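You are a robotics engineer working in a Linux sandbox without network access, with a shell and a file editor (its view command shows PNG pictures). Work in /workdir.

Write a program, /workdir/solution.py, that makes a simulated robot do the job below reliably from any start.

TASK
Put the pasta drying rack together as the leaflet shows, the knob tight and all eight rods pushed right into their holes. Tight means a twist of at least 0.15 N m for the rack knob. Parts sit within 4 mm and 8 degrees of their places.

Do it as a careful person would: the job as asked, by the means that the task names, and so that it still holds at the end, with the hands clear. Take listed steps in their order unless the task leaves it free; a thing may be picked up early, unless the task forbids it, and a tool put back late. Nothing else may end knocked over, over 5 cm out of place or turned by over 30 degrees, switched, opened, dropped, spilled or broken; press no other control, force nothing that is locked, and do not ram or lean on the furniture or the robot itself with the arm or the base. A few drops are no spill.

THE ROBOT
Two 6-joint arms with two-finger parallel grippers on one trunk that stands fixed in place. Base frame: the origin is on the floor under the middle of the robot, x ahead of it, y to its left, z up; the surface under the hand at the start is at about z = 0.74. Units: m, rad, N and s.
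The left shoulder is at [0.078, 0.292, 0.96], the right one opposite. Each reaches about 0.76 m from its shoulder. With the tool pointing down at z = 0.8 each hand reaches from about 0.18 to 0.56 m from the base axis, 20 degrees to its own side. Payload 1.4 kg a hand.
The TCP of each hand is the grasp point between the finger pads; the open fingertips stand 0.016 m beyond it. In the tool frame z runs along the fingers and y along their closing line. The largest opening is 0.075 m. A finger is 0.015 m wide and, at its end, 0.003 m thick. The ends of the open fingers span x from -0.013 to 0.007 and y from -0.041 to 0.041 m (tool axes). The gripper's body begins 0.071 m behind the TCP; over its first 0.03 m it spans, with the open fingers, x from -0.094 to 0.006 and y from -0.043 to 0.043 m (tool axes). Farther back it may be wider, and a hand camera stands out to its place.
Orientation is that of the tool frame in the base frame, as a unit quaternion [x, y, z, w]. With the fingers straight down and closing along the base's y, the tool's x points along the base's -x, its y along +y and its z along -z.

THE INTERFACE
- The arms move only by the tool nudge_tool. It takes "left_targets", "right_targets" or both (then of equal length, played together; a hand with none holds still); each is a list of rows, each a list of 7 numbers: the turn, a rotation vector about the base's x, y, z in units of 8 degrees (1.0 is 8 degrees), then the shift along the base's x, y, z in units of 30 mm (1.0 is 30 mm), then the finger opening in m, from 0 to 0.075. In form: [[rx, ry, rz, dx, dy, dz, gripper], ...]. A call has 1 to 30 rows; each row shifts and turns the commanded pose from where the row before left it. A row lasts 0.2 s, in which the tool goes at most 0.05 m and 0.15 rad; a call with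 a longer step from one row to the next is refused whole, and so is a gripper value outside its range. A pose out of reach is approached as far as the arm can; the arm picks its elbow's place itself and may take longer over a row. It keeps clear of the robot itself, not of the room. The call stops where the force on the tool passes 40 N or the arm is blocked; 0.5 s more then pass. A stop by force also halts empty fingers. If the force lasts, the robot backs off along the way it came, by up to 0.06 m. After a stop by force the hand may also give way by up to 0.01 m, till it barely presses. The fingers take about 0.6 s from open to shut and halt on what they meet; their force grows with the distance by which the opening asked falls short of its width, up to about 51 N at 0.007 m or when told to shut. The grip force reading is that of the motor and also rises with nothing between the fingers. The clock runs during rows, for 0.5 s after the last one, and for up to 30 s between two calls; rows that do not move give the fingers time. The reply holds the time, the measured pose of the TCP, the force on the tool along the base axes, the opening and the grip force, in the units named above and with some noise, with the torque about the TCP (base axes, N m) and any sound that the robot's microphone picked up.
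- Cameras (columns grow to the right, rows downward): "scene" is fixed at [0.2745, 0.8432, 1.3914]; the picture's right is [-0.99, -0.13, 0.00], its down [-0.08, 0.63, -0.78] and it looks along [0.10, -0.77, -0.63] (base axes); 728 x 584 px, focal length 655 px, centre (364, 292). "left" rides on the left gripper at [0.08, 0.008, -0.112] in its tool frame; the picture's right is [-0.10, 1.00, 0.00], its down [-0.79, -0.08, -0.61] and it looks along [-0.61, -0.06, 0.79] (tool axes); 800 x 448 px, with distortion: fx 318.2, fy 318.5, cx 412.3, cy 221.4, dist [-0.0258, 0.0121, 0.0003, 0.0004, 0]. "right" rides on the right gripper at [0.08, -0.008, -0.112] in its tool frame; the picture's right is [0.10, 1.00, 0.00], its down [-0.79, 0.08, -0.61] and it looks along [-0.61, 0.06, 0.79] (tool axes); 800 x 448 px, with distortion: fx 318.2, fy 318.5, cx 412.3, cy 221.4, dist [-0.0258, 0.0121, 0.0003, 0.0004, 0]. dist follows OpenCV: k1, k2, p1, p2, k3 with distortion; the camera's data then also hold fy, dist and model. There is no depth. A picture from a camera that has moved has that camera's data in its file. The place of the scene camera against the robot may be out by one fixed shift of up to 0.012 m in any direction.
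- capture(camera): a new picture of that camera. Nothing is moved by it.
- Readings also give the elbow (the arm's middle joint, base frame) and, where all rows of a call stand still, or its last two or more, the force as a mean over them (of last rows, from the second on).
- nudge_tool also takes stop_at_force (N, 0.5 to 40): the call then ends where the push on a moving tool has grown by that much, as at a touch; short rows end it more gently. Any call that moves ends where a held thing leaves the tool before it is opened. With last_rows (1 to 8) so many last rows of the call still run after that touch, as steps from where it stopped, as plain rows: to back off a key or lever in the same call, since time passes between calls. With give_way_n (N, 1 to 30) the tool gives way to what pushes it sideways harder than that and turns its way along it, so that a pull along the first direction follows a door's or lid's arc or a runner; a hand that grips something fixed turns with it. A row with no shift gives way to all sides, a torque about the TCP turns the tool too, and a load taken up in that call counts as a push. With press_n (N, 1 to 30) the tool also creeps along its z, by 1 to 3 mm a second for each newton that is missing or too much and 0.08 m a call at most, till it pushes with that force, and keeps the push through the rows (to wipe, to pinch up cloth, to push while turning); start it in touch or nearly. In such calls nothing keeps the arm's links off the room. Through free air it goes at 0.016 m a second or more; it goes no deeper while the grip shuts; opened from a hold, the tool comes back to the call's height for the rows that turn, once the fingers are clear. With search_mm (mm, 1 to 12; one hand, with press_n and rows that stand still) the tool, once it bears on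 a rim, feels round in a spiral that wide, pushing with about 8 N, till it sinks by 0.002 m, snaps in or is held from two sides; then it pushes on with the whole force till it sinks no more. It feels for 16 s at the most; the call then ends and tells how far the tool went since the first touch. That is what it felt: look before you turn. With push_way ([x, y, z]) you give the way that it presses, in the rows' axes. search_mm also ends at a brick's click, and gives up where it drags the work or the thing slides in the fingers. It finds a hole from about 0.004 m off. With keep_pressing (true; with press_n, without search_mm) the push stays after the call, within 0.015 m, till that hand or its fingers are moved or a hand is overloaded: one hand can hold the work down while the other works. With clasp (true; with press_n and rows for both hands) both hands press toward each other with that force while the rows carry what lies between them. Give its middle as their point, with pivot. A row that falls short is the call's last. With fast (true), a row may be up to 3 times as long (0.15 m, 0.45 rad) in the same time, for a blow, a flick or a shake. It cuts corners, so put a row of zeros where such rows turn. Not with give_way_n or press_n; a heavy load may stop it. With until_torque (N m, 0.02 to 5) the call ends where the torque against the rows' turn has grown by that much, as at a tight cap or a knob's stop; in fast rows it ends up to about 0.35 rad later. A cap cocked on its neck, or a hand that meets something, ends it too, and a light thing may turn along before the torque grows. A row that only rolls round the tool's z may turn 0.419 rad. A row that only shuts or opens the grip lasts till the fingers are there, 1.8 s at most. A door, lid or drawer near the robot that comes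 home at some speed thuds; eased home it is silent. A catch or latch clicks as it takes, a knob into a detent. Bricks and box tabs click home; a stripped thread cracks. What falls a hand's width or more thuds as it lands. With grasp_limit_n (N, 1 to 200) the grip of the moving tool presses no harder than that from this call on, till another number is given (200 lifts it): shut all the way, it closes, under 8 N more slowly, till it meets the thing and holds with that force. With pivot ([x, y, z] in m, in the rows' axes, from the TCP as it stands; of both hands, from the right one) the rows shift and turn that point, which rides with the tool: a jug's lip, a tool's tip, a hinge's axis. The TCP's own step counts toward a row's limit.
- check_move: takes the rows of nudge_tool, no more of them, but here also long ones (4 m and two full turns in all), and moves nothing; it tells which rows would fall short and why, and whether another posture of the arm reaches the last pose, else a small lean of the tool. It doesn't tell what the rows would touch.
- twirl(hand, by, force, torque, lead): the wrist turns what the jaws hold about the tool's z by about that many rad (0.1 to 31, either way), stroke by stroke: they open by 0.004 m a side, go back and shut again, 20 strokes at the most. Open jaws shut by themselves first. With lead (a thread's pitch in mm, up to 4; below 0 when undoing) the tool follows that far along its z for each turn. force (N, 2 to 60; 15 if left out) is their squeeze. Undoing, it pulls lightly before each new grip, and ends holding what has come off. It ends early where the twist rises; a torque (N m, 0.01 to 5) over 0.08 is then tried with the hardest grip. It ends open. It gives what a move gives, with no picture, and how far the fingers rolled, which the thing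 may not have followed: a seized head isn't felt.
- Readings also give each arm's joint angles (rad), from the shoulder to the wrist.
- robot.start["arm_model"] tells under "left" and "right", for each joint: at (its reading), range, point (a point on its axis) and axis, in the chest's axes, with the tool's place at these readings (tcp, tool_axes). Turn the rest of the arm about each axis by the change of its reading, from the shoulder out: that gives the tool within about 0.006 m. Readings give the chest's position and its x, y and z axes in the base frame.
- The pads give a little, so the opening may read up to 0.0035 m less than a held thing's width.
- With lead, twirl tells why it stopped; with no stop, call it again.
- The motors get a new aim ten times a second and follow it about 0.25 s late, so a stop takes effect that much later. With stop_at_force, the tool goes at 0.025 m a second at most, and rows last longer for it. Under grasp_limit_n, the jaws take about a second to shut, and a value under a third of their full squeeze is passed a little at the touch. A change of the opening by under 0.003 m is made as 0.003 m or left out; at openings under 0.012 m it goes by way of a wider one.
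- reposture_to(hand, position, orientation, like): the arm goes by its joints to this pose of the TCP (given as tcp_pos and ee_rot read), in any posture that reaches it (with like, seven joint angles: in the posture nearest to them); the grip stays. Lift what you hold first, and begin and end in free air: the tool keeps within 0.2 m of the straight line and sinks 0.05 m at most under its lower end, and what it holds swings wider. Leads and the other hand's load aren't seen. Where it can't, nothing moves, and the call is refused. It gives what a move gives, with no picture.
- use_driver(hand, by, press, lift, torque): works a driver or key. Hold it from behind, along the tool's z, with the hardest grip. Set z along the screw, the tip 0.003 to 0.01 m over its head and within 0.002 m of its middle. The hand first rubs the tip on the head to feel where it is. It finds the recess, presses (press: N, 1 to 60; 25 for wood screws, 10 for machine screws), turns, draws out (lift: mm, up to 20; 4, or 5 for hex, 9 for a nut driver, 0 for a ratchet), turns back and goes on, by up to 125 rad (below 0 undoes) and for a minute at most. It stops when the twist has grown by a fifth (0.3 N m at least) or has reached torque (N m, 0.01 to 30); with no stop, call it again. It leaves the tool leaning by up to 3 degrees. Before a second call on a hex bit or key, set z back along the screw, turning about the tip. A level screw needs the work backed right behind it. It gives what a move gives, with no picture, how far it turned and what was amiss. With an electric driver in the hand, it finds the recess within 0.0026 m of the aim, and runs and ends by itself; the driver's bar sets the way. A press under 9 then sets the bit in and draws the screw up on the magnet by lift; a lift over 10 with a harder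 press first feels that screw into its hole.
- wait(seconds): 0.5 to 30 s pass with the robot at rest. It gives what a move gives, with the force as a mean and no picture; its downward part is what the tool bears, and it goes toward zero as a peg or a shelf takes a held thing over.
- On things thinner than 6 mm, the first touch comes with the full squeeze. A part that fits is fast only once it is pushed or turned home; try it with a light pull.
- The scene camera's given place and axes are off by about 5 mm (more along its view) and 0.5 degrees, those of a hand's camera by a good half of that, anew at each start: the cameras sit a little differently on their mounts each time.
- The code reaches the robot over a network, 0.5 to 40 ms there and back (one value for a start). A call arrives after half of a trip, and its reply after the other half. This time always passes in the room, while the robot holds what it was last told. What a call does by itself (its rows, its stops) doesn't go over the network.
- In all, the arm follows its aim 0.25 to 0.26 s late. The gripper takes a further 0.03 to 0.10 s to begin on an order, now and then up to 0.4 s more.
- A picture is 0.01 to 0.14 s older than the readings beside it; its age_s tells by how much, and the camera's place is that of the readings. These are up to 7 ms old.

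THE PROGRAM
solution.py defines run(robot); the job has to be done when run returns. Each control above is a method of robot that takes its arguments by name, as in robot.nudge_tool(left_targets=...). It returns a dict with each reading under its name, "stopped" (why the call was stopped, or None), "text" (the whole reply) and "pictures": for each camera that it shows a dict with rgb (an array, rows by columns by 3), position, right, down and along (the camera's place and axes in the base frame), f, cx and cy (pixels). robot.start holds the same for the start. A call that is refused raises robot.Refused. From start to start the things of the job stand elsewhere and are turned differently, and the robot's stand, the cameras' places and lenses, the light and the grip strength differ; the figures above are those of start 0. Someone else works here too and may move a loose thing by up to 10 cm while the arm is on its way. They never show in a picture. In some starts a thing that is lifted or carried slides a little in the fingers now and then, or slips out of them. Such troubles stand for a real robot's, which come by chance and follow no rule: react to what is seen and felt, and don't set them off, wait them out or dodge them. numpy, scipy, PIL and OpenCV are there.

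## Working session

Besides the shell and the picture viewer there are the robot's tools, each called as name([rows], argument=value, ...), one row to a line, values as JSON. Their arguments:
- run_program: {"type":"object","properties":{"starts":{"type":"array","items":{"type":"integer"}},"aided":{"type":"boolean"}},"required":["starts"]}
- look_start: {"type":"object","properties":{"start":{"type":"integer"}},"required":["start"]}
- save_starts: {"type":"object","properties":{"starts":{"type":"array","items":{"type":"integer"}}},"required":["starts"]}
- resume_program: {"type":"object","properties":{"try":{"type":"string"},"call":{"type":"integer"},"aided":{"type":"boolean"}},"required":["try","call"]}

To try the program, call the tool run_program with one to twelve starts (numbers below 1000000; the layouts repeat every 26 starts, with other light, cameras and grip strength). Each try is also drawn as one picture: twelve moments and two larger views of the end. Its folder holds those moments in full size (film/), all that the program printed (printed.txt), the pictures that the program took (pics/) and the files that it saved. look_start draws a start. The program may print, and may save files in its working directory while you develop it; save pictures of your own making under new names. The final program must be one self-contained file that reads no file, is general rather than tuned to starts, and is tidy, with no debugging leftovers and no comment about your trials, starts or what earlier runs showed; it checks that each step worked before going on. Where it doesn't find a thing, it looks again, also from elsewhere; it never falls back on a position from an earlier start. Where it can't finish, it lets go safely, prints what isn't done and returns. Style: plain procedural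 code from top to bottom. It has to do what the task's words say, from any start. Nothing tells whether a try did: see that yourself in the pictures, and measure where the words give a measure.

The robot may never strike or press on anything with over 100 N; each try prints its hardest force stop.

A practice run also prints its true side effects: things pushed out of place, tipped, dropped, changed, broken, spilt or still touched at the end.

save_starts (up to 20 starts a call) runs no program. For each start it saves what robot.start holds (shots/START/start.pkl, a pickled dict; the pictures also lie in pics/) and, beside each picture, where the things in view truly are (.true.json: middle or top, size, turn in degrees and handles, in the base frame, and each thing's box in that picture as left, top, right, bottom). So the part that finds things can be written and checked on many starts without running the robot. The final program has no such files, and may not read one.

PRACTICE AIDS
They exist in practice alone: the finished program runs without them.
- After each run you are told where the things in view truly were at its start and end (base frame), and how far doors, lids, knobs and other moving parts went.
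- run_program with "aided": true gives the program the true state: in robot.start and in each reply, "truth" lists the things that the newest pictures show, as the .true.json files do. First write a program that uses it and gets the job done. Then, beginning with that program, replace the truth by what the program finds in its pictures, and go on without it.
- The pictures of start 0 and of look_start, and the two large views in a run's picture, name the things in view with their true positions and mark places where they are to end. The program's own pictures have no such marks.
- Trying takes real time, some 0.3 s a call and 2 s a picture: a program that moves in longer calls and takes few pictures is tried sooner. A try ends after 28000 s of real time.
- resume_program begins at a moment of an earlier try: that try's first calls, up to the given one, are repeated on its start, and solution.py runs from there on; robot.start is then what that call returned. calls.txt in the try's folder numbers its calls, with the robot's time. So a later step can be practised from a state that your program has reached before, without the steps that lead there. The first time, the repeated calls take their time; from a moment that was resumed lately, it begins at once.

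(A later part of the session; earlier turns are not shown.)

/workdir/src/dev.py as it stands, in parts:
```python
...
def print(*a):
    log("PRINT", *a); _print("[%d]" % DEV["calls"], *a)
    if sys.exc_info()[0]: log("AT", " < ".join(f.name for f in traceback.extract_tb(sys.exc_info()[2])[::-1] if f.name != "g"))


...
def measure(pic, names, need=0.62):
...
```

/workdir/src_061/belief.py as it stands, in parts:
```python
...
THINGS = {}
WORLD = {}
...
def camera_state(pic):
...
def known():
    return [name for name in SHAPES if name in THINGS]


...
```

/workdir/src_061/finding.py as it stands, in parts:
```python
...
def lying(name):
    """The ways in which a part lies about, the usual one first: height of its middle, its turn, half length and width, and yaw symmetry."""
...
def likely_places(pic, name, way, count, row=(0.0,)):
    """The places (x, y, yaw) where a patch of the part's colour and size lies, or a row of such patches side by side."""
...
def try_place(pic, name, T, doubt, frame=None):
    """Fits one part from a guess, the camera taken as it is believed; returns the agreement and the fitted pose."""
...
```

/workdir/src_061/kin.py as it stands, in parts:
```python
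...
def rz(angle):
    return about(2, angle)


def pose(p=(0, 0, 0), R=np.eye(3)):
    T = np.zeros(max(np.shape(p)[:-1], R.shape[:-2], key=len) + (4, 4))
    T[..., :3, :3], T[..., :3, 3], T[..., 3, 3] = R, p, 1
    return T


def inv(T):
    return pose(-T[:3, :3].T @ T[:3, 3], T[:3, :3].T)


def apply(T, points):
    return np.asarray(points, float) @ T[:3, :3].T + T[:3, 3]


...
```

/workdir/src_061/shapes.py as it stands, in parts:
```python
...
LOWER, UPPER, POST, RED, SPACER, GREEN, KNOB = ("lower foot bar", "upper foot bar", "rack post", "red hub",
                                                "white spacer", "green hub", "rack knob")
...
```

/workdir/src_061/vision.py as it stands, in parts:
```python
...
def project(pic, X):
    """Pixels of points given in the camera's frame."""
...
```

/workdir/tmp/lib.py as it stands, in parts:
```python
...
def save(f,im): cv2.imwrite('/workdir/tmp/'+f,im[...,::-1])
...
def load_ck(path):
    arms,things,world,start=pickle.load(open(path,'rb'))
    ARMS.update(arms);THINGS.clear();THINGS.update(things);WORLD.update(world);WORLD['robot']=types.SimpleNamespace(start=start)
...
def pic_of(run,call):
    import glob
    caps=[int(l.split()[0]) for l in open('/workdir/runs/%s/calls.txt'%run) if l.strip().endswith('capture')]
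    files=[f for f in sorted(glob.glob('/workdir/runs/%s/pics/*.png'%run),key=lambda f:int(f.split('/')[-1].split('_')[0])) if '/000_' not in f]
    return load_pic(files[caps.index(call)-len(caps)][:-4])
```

```bash
cd /workdir; head -40 runs/066_start344/log.txt | cut -c1-200; ls runs/066_start344/ov | head -20; cat src/motion.py
```

```text
[0 0s|0] SURVEY
[1 0s|14]   enter KN [ 560.9 -126.7  756. ] [ 0.  0. -0.]
[1 0s|14]   enter RE [ 669.7 -245.1  752. ] [ 0.   0.  58.8]
[1 0s|14]   enter SP [ 920.7 -237.9  757. ] [ 0.   0.  45.7]
[1 0s|14]   enter GR [650.   64.8 752. ] [ 0.   0.  59.9]
[1 0s|14]   see scene RE 0.91/0.8 SP 0.80/2.0 GR 0.92/0.6 KN 0.95/0.9 | 
[3 9s|20]   see left GR 0.96/14.1 KN 0.74/15.3 | 
[5 11s|23]   see right RE 0.89/14.0 KN 0.97/11.4 | 
[5 11s|26]   enter r1 [ 468.9 -337.4  759. ] [-73.1  66.7  73.1]
[5 11s|26]   enter r2 [ 426.8 -341.3  759. ] [-73.1  66.7  73.1]
[5 11s|26]   enter r3 [ 384.6 -345.2  759. ] [-73.1  66.7  73.1]
[5 11s|26]   enter r4 [ 342.4 -349.1  759. ] [-73.1  66.7  73.1]
[5 11s|26]   enter r5 [585.4 409.1 759. ] [-83.4  59.   83.4]
[5 11s|26]   enter r6 [545.5 395.  759. ] [-83.4  59.   83.4]
[5 11s|26]   enter r7 [505.5 380.9 759. ] [-83.4  59.   83.4]
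[5 11s|26]   enter r8 [465.7 366.8 759. ] [-83.4  59.   83.4]
[5 11s|30]   enter LO [547.5 190.6 754. ] [0.  0.  9.3]
[5 11s|30]   enter UP [390.7  -3.1 754. ] [ 0.   0.  81.5]
[5 11s|30]   enter PO [440.8 259.5 753. ] [-0.8 90.   0.8]
[5 11s|31]   see right LO 0.92/6.6 UP 0.84/4.0 PO 0.88/7.8 r1 0.82/0.6 r2 0.83/0.5 r3 0.82/0.9 r4 0.86/0.9 r5 0.82/11.5 r6 0.84/11.8 r7 0.80/12.9 r8 0.86/13.1 | 
[6 11s|37]   see scene LO 0.89/2.2 UP 0.93/2.0 PO 0.95/2.9 SP 0.80/1.2 GR 0.92/0.6 r5 0.86/2.7 r6 0.88/2.8 r7 0.89/2.9 r8 0.83/3.1 | 
[8 20s|44]   see left LO 0.82/1.9 UP 0.97/0.8 PO 0.95/2.8 RE 0.88/4.1 GR 0.97/2.6 KN 0.97/2.0 r3 0.88/2.8 r4 0.90/2.8 r5 0.88/3.8 r6 0.84/3.9 r7 0.85/4.0 r8 0.85/3.8 | 
[10 23s|51]   see right LO 0.94/0.9 UP 0.99/0.6 PO 0.92/0.9 RE 0.93/1.6 SP 0.04/2.5 GR 0.93/1.2 KN 0.97/1.0 r1 0.82/1.1 r2 0.79/0.8 | 
[10 23s|51] FORGET SP
[11 23s|55]   see scene LO 0.91/0.3 UP 0.94/0.2 PO 0.92/0.3 GR 0.91/0.2 r5 0.88/0.4 r6 0.90/0.4 r7 0.89/0.4 r8 0.86/0.3 | 
[13 28s|62]   see left LO 0.93/1.6 UP 0.97/1.9 PO 0.92/1.2 GR 0.97/2.2 r5 0.86/1.7 r6 0.88/1.5 r7 0.85/1.5 r8 0.87/1.4 | 
[15 32s|75]   see right UP 0.97/3.8 GR 0.96/4.6 KN 0.97/3.9 r1 0.84/3.7 r2 0.85/3.8 r3 0.84/3.7 r4 0.85/3.6 | 
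[16 32s|82]   see scene LO 0.94/0.3 UP 0.95/0.2 PO 0.93/0.3 GR 0.92/0.2 r5 0.89/0.4 r6 0.91/0.4 r7 0.90/0.4 r8 0.85/0.4 | 
[19 39s|90]   see left LO 0.96/1.5 UP 0.97/1.8 PO 0.94/1.6 RE 0.90/2.0 GR 0.98/1.5 KN 0.97/1.9 r1 0.91/2.4 r2 0.93/2.5 r3 0.90/2.5 r4 0.89/2.6 r5 0.70/1.8 | 
[22 43s|101]   see right LO 0.89/1.0 UP 0.98/1.0 PO 0.93/1.0 RE 0.94/0.9 GR 0.90/1.1 KN 0.95/0.9 r5 0.84/1.0 r6 0.84/1.0 r7 0.88/1.0 r8 0.90/1.0 | 
[23 43s|106]   see scene LO 0.90/0.1 UP 0.93/0.2 PO 0.95/0.0 GR 0.91/0.1 r5 0.89/0.1 r6 0.90/0.1 r7 0.90/0.1 r8 0.81/0.0 | 
[23 43s|108]   enter SP [ 921.2 -234.3  757. ] [ 0.   0.  45.1]
[23 43s|108]   see scene SP 0.75/1.6 | 
[26 50s|112]   see left LO 0.94/0.5 UP 0.96/0.3 PO 0.93/0.4 r6 0.73/0.5 r7 0.71/0.5 r8 0.82/0.4 | 
[29 55s|118]   see right UP 0.95/1.6 RE 0.96/2.7 KN 0.97/2.0 r1 0.75/2.4 r2 0.77/2.2 r3 0.71/2.2 | 
[30 55s|119]   see scene LO 0.89/0.2 UP 0.94/0.3 PO 0.96/0.2 SP 0.75/0.5 GR 0.91/0.2 r5 0.88/0.1 r6 0.90/0.1 r7 0.90/0.1 r8 0.84/0.2 | 
[33 59s|125]   see left LO 0.73/1.1 UP 0.97/1.8 PO 0.88/0.9 RE 0.89/2.6 r1 0.89/2.9 r2 0.88/2.9 r5 0.90/0.4 r6 0.92/0.5 r7 0.86/0.5 r8 0.86/0.6 | 
[36 63s|130]   see right LO 0.90/0.9 UP 0.96/1.0 PO 0.80/0.9 RE 0.80/1.5 r1 0.86/1.3 r2 0.83/1.3 r3 0.87/1.3 r4 0.86/1.2 r5 0.83/0.8 r6 0.79/0.8 r7 0.80/0.8 r8 0.77/0.8 | 
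[37 63s|132]   see scene LO 0.91/0.0 UP 0.94/0.1 PO 0.92/0.0 SP 0.77/0.4 GR 0.90/0.1 r5 0.88/0.1 r6 0.90/0.0 r7 0.90/0.0 r8 0.87/0.0 | 
[37 63s|136]   choose_site [410.  -0. 754.] [ 0.  0. 45.](np.float64(0.24300000000000008), np.float64(-0.40565593254596227), np.float64(0.4607119462824198))
001_scene.jpg
003_left.jpg
005_right.jpg
006_scene.jpg
008_left.jpg
010_right.jpg
011_scene.jpg
013_left.jpg
015_right.jpg
016_scene.jpg
019_left.jpg
022_right.jpg
023_scene.jpg
026_left.jpg
029_right.jpg
030_scene.jpg
033_left.jpg
036_right.jpg
037_scene.jpg
038_scene.jpg


# ---------------------------------------------------------------- moving soft, rubbing joints

FRICTION = np.array([4.0, 11.0, 7.5, 5.5, 6.0, 4.7]) * 1e-3
JOINT_STEP = np.array([0.12, 0.14, 0.16, 0.14, 0.15, 0.2])
LEVER = np.array([0.55, 0.6, 0.45, 0.3, 0.2, 0.15])
MASS = {LOWER: 0.14, UPPER: 0.14, POST: 0.08, RED: 0.05, GREEN: 0.05, SPACER: 0.015, KNOB: 0.015}
AIM_LOST = np.diag([0.015] * 3 + [0.05] * 3) ** 2
ARMS_APART = 0.02
OPEN = 0.075


class Setback(Exception):
    """A step did not go as planned."""


def read_joints(reply, hand):
    """The joint readings, sharpened with the more finely given place of the TCP."""
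    q = np.delete(np.array(reply[hand + "_joint angles"], float), 2)
    J = jacobian(hand, q)[:3]
    return q + J.T @ np.linalg.solve(J @ J.T + 0.06 * np.eye(3), reply[hand + "_tcp_pos"] - forward(hand, q)[:3, 3])


def begin(robot):
    start = robot.start
    WORLD.update({"robot": robot, "P": np.zeros((SIZE, SIZE)), "table tint": {}, "rests": [], "leaflet": None, "table": (0, -1, 1), "site": None,
                  "rack": [], "tight": False, "pair": {}, "chosen": {}, "holes": {}, "home": set(), "inspected": False,
                  "rounds": 0, "failures": 0, "chance": np.random.default_rng(1)})
    THINGS.clear()
    for hand in SIDE:
        q = read_joints(start, hand)
        ARMS[hand] = {"q": q, "aim": forward(hand, q), "errors": ARM_ERRORS.copy(), "way": np.zeros(6), "load": np.zeros(6), "push": np.zeros(6),
                      "friction": FRICTION.copy(), "droop": np.zeros(6),
                      "lag doubt": np.diag(np.concatenate([0.25 * FRICTION, np.full(6, 0.002), np.full(6, 0.004)]) ** 2),
                      "width": start[hand + "_grip_width"], "opening": OPEN,
                      "mount": inv(forward(hand, q)) @ stated_pose(start["pictures"][hand])}
        WORLD["P"][SLOT[hand], SLOT[hand]] = arm_doubt(hand)
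    put("scene", stated_pose(start["pictures"]["scene"]), [0.008] * 3 + [0.008] * 3)


def ask(control, **arguments):
    """Calls one of the robot's controls and takes in the readings of its reply."""
    reply = getattr(WORLD["robot"], control)(**arguments)
    for hand in SIDE:
        note_joints(hand, read_joints(reply, hand))
        ARMS[hand]["width"] = reply[hand + "_grip_width"]
    return reply


def carried(hand):
    return [name for name in THINGS if carrier(name) == hand]


def load_torque(hand, q, push):
    """The torque on the joints from what the hand carries, and from its push on the world: a force and a moment at the TCP."""
    torque = -jacobian(hand, q).T @ push
    for name in carried(hand):
        if THINGS[name]["parent"] == hand:
            torque -= 9.81 * MASS.get(name, 0.007) * jacobian(hand, q, THINGS[name]["T"][:3, 3])[2]
    return torque


def play(aims, **options):
    """Sends each hand's commanded poses, a row each; returns the last reply."""
    count = max(len(poses) for poses in aims.values())
    rows = {}
    for hand, poses in aims.items():
        poses = [ARMS[hand]["aim"]] + poses + poses[-1:] * (count - len(poses))
        rows[hand] = [np.roll(step_between(A, B), 3) / np.repeat([np.radians(8), 0.03], 3) for A, B in zip(poses, poses[1:])]
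    pieces = [int(max(max(np.linalg.norm(r[i][:3]) / 1.07, np.linalg.norm(r[i][3:]) / 1.66) for r in rows.values())) + 1 for i in range(count)]
    rows = {hand: [[*map(float, row / n), ARMS[hand]["opening"]] for row, n in zip(rows[hand], pieces) for _ in range(n)] for hand in rows}
    for first in range(0, sum(pieces), 30):
        reply = ask("nudge_tool", **{hand + "_targets": rows[hand][first:first + 30] for hand in rows}, **options)
        if "out of reach" in reply["text"]:
            reply["stopped"] = reply["stopped"] or "an arm fell short"
        if reply["stopped"]:
            for hand in SIDE:
                lose_aim(hand)
            return reply
    for hand in aims:
        ARMS[hand]["aim"] = aims[hand][-1]
    return reply


def lose_aim(hand):
    """After the robot has set the commanded pose by itself, it is taken to lie where the tool is."""
    ARMS[hand]["aim"] = forward(hand, ARMS[hand]["q"])
    ARMS[hand]["lag doubt"][12:, 12:] += AIM_LOST


def joint_lag(hand):
    """How far each joint is commanded beyond where it is."""
    arm = ARMS[hand]
    return np.linalg.solve(jacobian(hand, true_joints(hand)), step_between(forward(hand, arm["q"]), arm["aim"]))


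def pull_on(hand):
    """How far each joint is pulled towards slipping, from -1 to 1."""
    arm = ARMS[hand]
    return np.clip((joint_lag(hand) - arm["droop"] + load_torque(hand, true_joints(hand), arm["push"]) / STIFFNESS) / arm["friction"], -1, 1)


def leading_aims(hand, Q, push):
    """Commanded poses that lead the wanted joint angles by droop, load and friction, while the push changes to a new one.

    Also gives how each joint is last pulled."""
    arm, last, pull, aims = ARMS[hand], true_joints(hand), pull_on(hand), []
    for q, reading, wrench in zip(Q, readings_for(hand, Q), np.linspace(arm["push"], push, len(Q) + 1)[1:]):
        pull = np.clip(pull + (q - last) / 0.001, -1, 1)
        lead = arm["droop"] + arm["friction"] * pull - load_torque(hand, q, wrench) / STIFFNESS
        aims.append(displaced(forward(hand, reading), jacobian(hand, q) @ lead))
        last = q
    return aims, pull


def learn_lag(hand, pull, steps):
    """Refines the joints' friction and droop, and the commanded pose itself, from where a move through free air has ended."""
    arm = ARMS[hand]
    way, P = np.abs(steps).sum(0), arm["lag doubt"]
    keep = np.repeat([1, np.exp(-way.sum()), 1], 6)
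    fresh = np.concatenate([0.1 * FRICTION * min(way.sum(), 1), np.sqrt(1 - keep[6:12] ** 2) * [2, 3, 4, 4, 2, 2] * 1e-3, np.full(6, 1e-4)])
    P = P * np.outer(keep, keep) + np.diag(fresh ** 2)
    guess = keep * np.concatenate([arm["friction"], arm["droop"], np.zeros(6)])
    used = (np.abs(pull) == 1) & (way > 0.0015)
    J = jacobian(hand, true_joints(hand))
    H, weakest = np.hstack([np.diag(pull), np.eye(6), np.linalg.inv(J)])[used], np.linalg.svd(J)[2][-1, used]
    noise = np.eye(len(H)) * (0.0013 + 0.04 * np.abs(steps[-2:]).max()) ** 2 + 0.007 ** 2 * np.outer(weakest, weakest)
    miss = (joint_lag(hand) + arm["load"] / STIFFNESS)[used] - H @ guess
    if miss @ np.linalg.solve(H @ P @ H.T + noise, miss) > 60:
        P[12:, 12:] += AIM_LOST
    gain = np.linalg.solve(H @ P @ H.T + noise, H @ P).T
    guess = guess + gain @ miss
    arm.update({"friction": np.clip(guess[:6], 0.4 * FRICTION, 2.2 * FRICTION), "droop": guess[6:12],
                "aim": displaced(arm["aim"], -guess[12:]), "lag doubt": P - gain @ H @ P})


def follow(paths, free=True, pushes=None, fingers_first=False, **options):
    """Leads each hand along rows of joint angles, at whose end it pushes as given. A stop that was not asked for is a setback."""
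    starts = {hand: true_joints(hand) for hand in paths}
    pushes = pushes or dict.fromkeys(paths, np.zeros(6))
    led = {hand: leading_aims(hand, Q, pushes[hand]) for hand, Q in paths.items()}
    reply = play({hand: [ARMS[hand]["aim"]] * fingers_first + aims for hand, (aims, _) in led.items()}, **options)
    for hand, Q in paths.items():
        push = np.zeros(6) if reply["stopped"] else pushes[hand]
        ARMS[hand].update(push=push, load=load_torque(hand, ARMS[hand]["q"], push))
        if free and not reply["stopped"]:
            learn_lag(hand, led[hand][1], np.diff([starts[hand], *Q], axis=0))
    if reply["stopped"] and not options:
        raise Setback("a move was stopped: %s" % reply["stopped"])
    return reply


def timed(hand, Q, pace=1.0):
    """Rows along a line of joint angles that start and end gently, and over which the joints' errors change slowly."""
    poses = forward(hand, Q)
    steps = np.array([step_between(A, B) for A, B in zip(poses, poses[1:])])
    effort = np.max([np.linalg.norm(steps[:, :3], axis=1) / 0.04, np.linalg.norm(steps[:, 3:], axis=1) / 0.125,
                     np.abs(np.diff(Q, axis=0) / JOINT_STEP).max(1)], 0) / pace
    effort = np.maximum(effort, np.abs(np.diff(Q - readings_for(hand, Q), axis=0)).max(1) / 0.014) + 1e-6
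    along = np.concatenate([[0], np.cumsum(effort)])
    count = int(np.ceil(along[-1] + 1.4))
    steps = np.minimum(1, np.minimum(0.45 * np.arange(1, count + 1), 0.28 * np.arange(count, 0, -1)))
    return np.column_stack([np.interp(np.cumsum(steps) / steps.sum() * along[-1], along, column) for column in np.transpose(Q)])


def reached(hand, poses):
    """The joint angles for poses of the tool."""
    Q, room = joints_for(hand, np.asarray(poses))
    if room.min() < 0.012:
        raise Setback("a pose lies out of the %s arm's reach" % hand)
    return Q


def rows_through(hand, poses, pace):
    return timed(hand, np.vstack([true_joints(hand), reached(hand, poses)]), pace)


def straight_rows(hand, T, pace):
    A = tool_pose(hand)
    step = step_between(A, T)
    count = int(np.linalg.norm(step / np.repeat([0.012, 0.08], 3))) + 1
    return rows_through(hand, [displaced(A, step * (i + 1) / count) for i in range(count)], pace)


def go_straight(hand, T, pace=0.5, free=True):
    return follow({hand: straight_rows(hand, T, pace)}, free)


def fine_step(hand, T, point, weights):
    """The joint step that best brings the tool to T, seeing that every joint that moves lands a little off, more so if it turns back.

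    The point is in the tool frame; the weights turn its miss, and that of the tool's turn, into shares of what is allowed."""
    miss = weights @ step_between(tool_pose(hand) @ pose(point), T @ pose(point))
    J = weights @ jacobian(hand, true_joints(hand), point)
    best, pull = (miss @ miss, np.zeros(6)), pull_on(hand)
    for used in list(product((False, True), repeat=6))[1:]:
        K, step = J[:, list(used)], np.zeros(6)
        step[list(used)] = np.linalg.solve(K.T @ K + 50 * np.eye(K.shape[1]), K.T @ miss)
        landing = np.multiply(used, 0.0008 + 0.08 * ARMS[hand]["friction"] * np.abs(np.sign(step) - pull))
        cost = np.sum((J @ step - miss) ** 2) + np.sum((J * landing) ** 2)
        if cost < best[0] and np.abs(step[list(used)]).min() > 0.002:
            best = (cost, step)
    return np.linalg.norm(miss), best[1]


def allowing(across, along, angle, way=UP):
    """Weights for a miss across and along a way, and for a miss in the turn."""
    return block_diag((np.eye(3) - np.outer(way, way)) / across + np.outer(way, way) / along, np.eye(3) / angle)


def settle(aims, tries=2):
    """Corrects each hand that is farther from its aim (pose, point, weights) than is allowed."""
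    for _ in range(tries):
        steps = {hand: fine_step(hand, *aim) for hand, aim in aims.items()}
        paths = {hand: timed(hand, true_joints(hand) + [0 * step, step], 0.5) if miss > 12 else [true_joints(hand) + step]
                 for hand, (miss, step) in steps.items() if miss > 1 and step.any()}
        if paths:
            follow(paths)


def grip(hand, opening):
    """Opens or shuts the fingers where they are."""
    ARMS[hand]["opening"] = opening
    play({hand: [ARMS[hand]["aim"]]})


# ---------------------------------------------------------------- keeping clear of things

def fixture_boxes():
    """The leaflet and the rods' rests, each a plate with two ridges."""
    boxes = [] if WORLD["leaflet"] is None else [(WORLD["leaflet"], np.array([0.055, 0.23, 0.16]))]
    for rest in WORLD["rests"]:
        boxes.append((rest @ pose([0, 0, 0.003]), np.array([0.06, 0.09, 0.003])))
        boxes += [(rest @ pose([x, 0, 0.01]), np.array([0.006, 0.088, 0.01])) for x in (-0.046, 0.046)]
    return boxes


def obstacles(skip=()):
    return [box for name in known() if name not in skip for box in part_boxes(name, where(name))] + fixture_boxes()


def balls_of(name, T):
    return np.column_stack([apply(T, SHAPES[name]["balls"][:, :3]), SHAPES[name]["balls"][:, 3]])


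def load_balls(hand):
    return np.vstack([NO_BALLS] + [balls_of(name, inv(tool_pose(hand)) @ where(name)) for name in carried(hand)])


def arm_gaps(hand, centres, radii, other):
    """For each set of an arm's balls, the gap to the other arm at its rows of joint angles."""
    others, sizes = arm_balls(OTHER[hand], np.asarray(other), ARMS[OTHER[hand]]["width"])
    apart = (cdist(centres.reshape(-1, 3), others.reshape(-1, 3)) - np.tile(sizes, len(others))).min(1)
    return (apart.reshape(len(centres), -1) - radii).min(1) - ARMS_APART


def gaps(hand, Q, width, boxes, extra=NO_BALLS, other=()):
    """For each set of joint angles, the least gap (up to 0.05 m) between the arm with extra balls and the table, the trunk,
    the boxes and the other arm at its rows of joint angles. The arm's bulk keeps farther off than the fingers do."""
    Q = np.asarray(Q)
    centres, radii = arm_balls(hand, Q.reshape(-1, 6), width, extra)
    radii = radii + np.where(radii > 0.0185, 0.005, 0)
    front = FINGER_BALLS + len(PALM) + len(extra) + 3
    gap = (np.minimum(box_distance(centres, boxes), centres[..., 2] - TABLE) - radii).min(1)
    gap = np.minimum(gap, (box_distance(centres[:, :front], TRUNK_BOXES) - radii[:front]).min(1))
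    if len(other):
        gap = np.minimum(gap, arm_gaps(hand, centres, radii, other))
    return np.minimum(gap, 0.05).reshape(Q.shape[:-1])


def joint_line(vias):
    pieces = [np.linspace(a, b, int(np.abs(b - a) @ LEVER / 0.03) + 2)[1:] for a, b in zip(vias, vias[1:])]
    return np.vstack([vias[0]] + pieces)


def route(hand, goal, margin=0.03):
    """A line of joint angles from where the arm is to the goal that keeps clear of everything."""
    start, chance = true_joints(hand), WORLD["chance"]
    around = max(ARMS[hand]["width"], ARMS[hand]["opening"]), obstacles(carried(hand)), load_balls(hand), [true_joints(OTHER[hand])]
    ends = gaps(hand, [start, goal], *around)
    low, high = np.minimum(LOW + [0.2, 0.2, 1.2, 0.2, 0.2, 0.2], np.minimum(start, goal)), np.maximum(HIGH - 0.2, np.maximum(start, goal))

    def shortfall(vias):
        Q = joint_line([start] + vias + [goal])
        tools = forward(hand, Q)[:, :3, 3]
        need = np.minimum(*[end - 0.002 + 0.25 * np.linalg.norm(tools - tools[i], axis=1) for i, end in ((0, ends[0]), (-1, ends[1]))])
        lack = np.minimum(need, margin) - gaps(hand, Q, *around)
        return 60 * max(lack.max(), 0) + 0.1 * np.abs(np.diff(Q, axis=0)).max(1).sum(), lack.max(), vias

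    def raised(q, up, back):
        T = forward(hand, q)
        T = shifted(T, up * UP - back * unit((T[:3, 3] - arm_base(hand)) * [1, 1, 0]))
        return np.clip(solve_arm(hand, T)[0], low, high)

    best = shortfall([])
    for attempt in range(260):
        if best[1] <= 0 and (not best[2] or attempt >= 10) or best[1] < 0.3 * margin and attempt >= 100:
            break
        if attempt < 10 or attempt % 3 == 0 or not best[2]:
            up, back = chance.uniform(0, 0.04 + 0.03 * min(attempt, 8), 2), chance.uniform(-0.02, 0.03 * min(attempt, 8), 2)
            f = chance.uniform(0, 0.4)
            vias = [raised(start + f * (goal - start), up[0], back[0]), raised(goal + f * (start - goal), up[1], back[1])]
        else:
            vias = [np.clip(q + chance.normal(0, chance.choice([0.06, 0.15, 0.4]), 6) * chance.integers(0, 2, 6), low, high) for q in best[2]]
        best = min(best, shortfall(vias), key=lambda b: b[0])
    if best[1] > 0.7 * margin:
        raise Setback("the %s arm finds no clear way" % hand)
    return joint_line([start] + best[2] + [goal])


def travel(hand, T):
    follow({hand: timed(hand, route(hand, reached(hand, T)))})


def back_off(hands, distance=0.05):
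    """Draws the hands back along their fingers, as far as they can reach."""
    paths = {}
    for hand in hands:
        poses = np.array([backed(tool_pose(hand), d) for d in np.arange(distance, 0, -0.01)[::-1]])
        poses = poses[np.minimum.accumulate(joints_for(hand, poses)[1]) > 0.012]
        paths[hand] = rows_through(hand, poses, 0.5) if len(poses) else [true_joints(hand)]
    follow(paths)


def ease_off(hand, way):
    """Takes a hand that is close to something along a way, as far as it can reach without coming closer to anything."""
    poses = np.array([shifted(tool_pose(hand), part * way) for part in np.linspace(0, 1, 7)])
    Q, room = joints_for(hand, poses)
    gap = gaps(hand, Q, ARMS[hand]["width"], obstacles(carried(hand)))
    clear = np.logical_and.accumulate((room[1:] > 0.012) & (gap[1:] > min(gap[0], 0.007) - 0.0015 * (1 + WORLD["failures"])))
    if clear.any():
        follow({hand: rows_through(hand, poses[1:][clear], 0.25)}, False)


def stand_back(hand):
    T = pose([0.3, 0.42 * SIDE[hand], 1.0], tool_axes(0.2 * SIDE[hand], 0.25))
    if np.linalg.norm(tool_pose(hand)[:3, 3] - T[:3, 3]) > 0.03:
        travel(hand, T)
```

View /workdir/runs/066_start344/ov/001_scene.jpg

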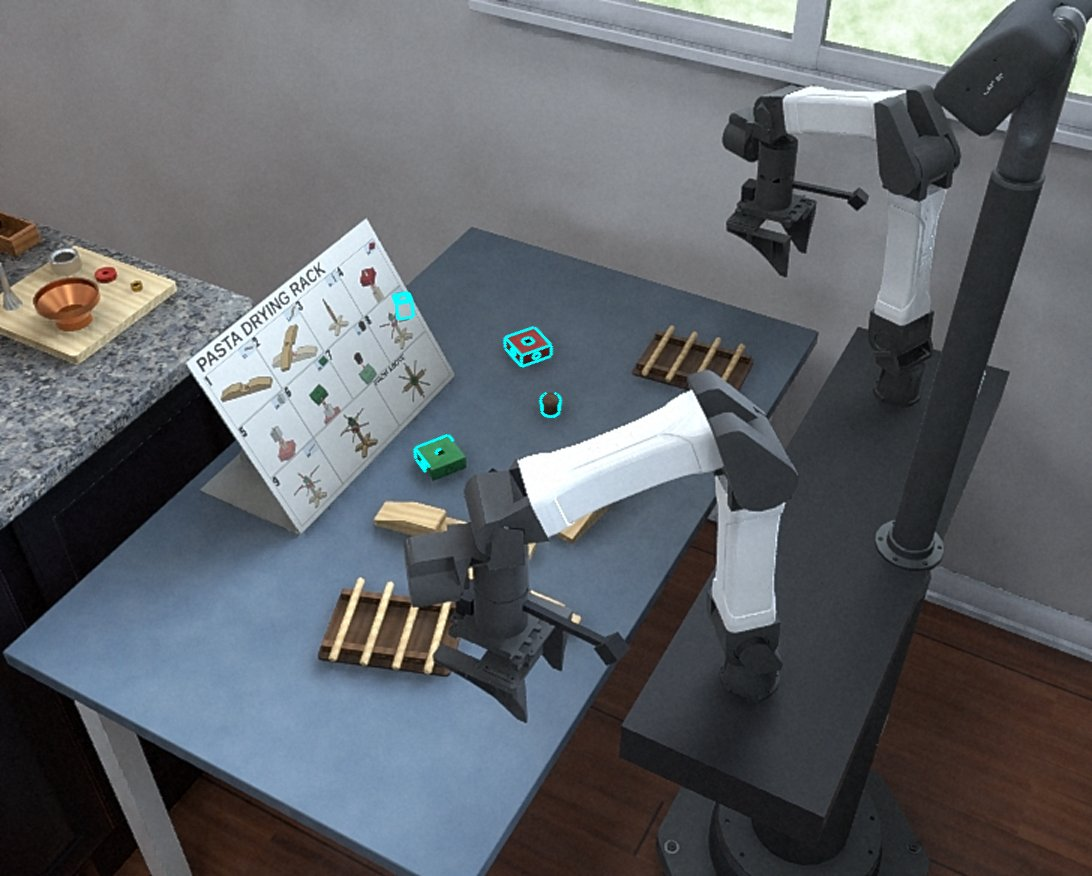

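```bash
cd /workdir; cat > tmp/t1.py <<'E'
exec(open('/workdir/tmp/lib.py').read())
R='066_start344'
ims=[]
for call in (5,6,10,11,15,16,19,22,23,29,30,36,37):
    load_ck('/workdir/runs/%s/ck/%03d_m.pkl'%(R,call))
    pic=pic_of(R,call)
    measure(pic,[n for n in known() if n!=SPACER])
    THINGS.pop(SPACER,None)
    T=pose([0.268,-0.198,0.757],rz(np.radians(85)))
    s,F=try_place(pic,SPACER,T,[0.006,0.006,0.001,0.005,0.005,0.1])
    P=apply(inv(camera_state(pic)[0]),T[None,:3,3]); uv=project(pic,P)[0]
    print(call,pic['camera'],round(s,2),uv,P[0],[np.round(p,3).tolist() for p in likely_places(pic,SPACER,lying(SPACER)[0],4)], WORLD['leaflet'] is not None and WORLD['leaflet'][:3,3])
    im=pic['rgb'].copy(); cv2.circle(im,tuple(np.clip(uv,-999,1999).astype(int).tolist()),22,(255,255,0),1)
    if call in (5,10,15,22,29,36,11,16,37): ims.append(cv2.resize(im,(600,400)))
save('a.png',np.vstack([np.hstack(ims[i:i+3]) for i in (0,3,6)]))
E
python3 tmp/t1.py
```

```text
5 right 0.98 [455.483  38.5  ] [ 0.042 -0.179  0.309] [[0.272, -0.194, 0.0], [0.74, -0.112, 1.56], [0.918, 0.408, 0.78], [0.786, 0.342, 0.26]] [0.878 0.07  0.845]
6 scene 0.0 [490.662 289.853] [ 0.299 -0.005  1.894] [[0.302, -0.46, 0.52], [0.71, -0.346, 0.52], [0.644, -0.446, 1.3], [0.75, 0.292, 1.56]] [0.878 0.07  0.845]
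10 right 0.0 [581.364 -47.204] [ 0.129 -0.205  0.24 ] [[0.918, 0.438, 0.78], [0.742, -0.044, 1.56], [0.574, 0.678, 0.52], [0.746, 0.152, 0.26]] [0.878 0.08  0.845]
11 scene 0.0 [490.907 289.909] [ 0.299 -0.005  1.892] [[0.416, -0.452, 0.78], [0.742, -0.392, 1.56], [0.75, 0.29, 1.56], [0.814, -0.312, 1.3]] [0.878 0.08  0.845]
15 right 0.0 [ 523.352 -139.866] [ 0.071 -0.23   0.2  ] [[0.74, -0.114, 0.0], [0.676, -0.54, 1.3], [0.854, -0.54, 1.56], [0.74, 0.1, 1.56]] [0.878 0.08  0.845]
16 scene 0.0 [490.789 289.731] [ 0.299 -0.005  1.892] [[0.41, -0.41, 0.78], [0.752, 0.292, 1.56], [0.302, -0.32, 0.78], [0.918, -0.238, 0.78]] [0.878 0.08  0.845]
19 left 0.0 [-74.016  -6.385] [-0.393 -0.184  0.262] [[0.746, 0.282, 0.26], [0.918, -0.2, 0.78], [0.744, -0.1, 1.3], [0.392, -0.516, 1.56]] [0.878 0.08  0.845]
22 right 0.0 [ 551.029 -755.464] [ 0.041 -0.293  0.104] [[0.742, -0.112, 1.56], [0.918, -0.528, 0.78], [0.918, 0.342, 0.78], [0.742, 0.098, 1.56]] [0.878 0.08  0.845]
23 scene 0.0 [490.745 289.684] [ 0.299 -0.005  1.891] [[0.31, -0.46, 0.52], [0.718, -0.346, 0.52], [0.752, 0.29, 1.56], [0.918, -0.238, 0.78]] [0.878 0.08  0.845]
29 right 0.87 [407.992  43.011] [-0.004 -0.153  0.271] [[0.326, 0.508, 1.04], [0.27, -0.19, 0.0], [0.74, -0.114, 1.56], [0.306, 0.478, 0.78]] [0.878 0.08  0.845]
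30 scene 0.0 [490.711 289.537] [ 0.299 -0.006  1.891] [[0.31, -0.46, 0.52], [0.716, -0.346, 0.52], [0.652, -0.45, 1.56], [0.752, 0.29, 1.56]] [0.878 0.08  0.845]
36 right 0.99 [622.41  108.714] [ 0.209 -0.112  0.313] [[0.268, -0.202, 1.56], [0.74, -0.122, 0.26], [0.616, 0.098, 0.26], [0.918, 0.442, 0.78]] [0.878 0.08  0.845]
37 scene 0.0 [490.781 289.452] [ 0.299 -0.006  1.891] [[0.31, -0.458, 0.52], [0.718, -0.346, 0.52], [0.652, -0.45, 1.3], [0.752, 0.29, 1.56]] [0.878 0.08  0.845]
```

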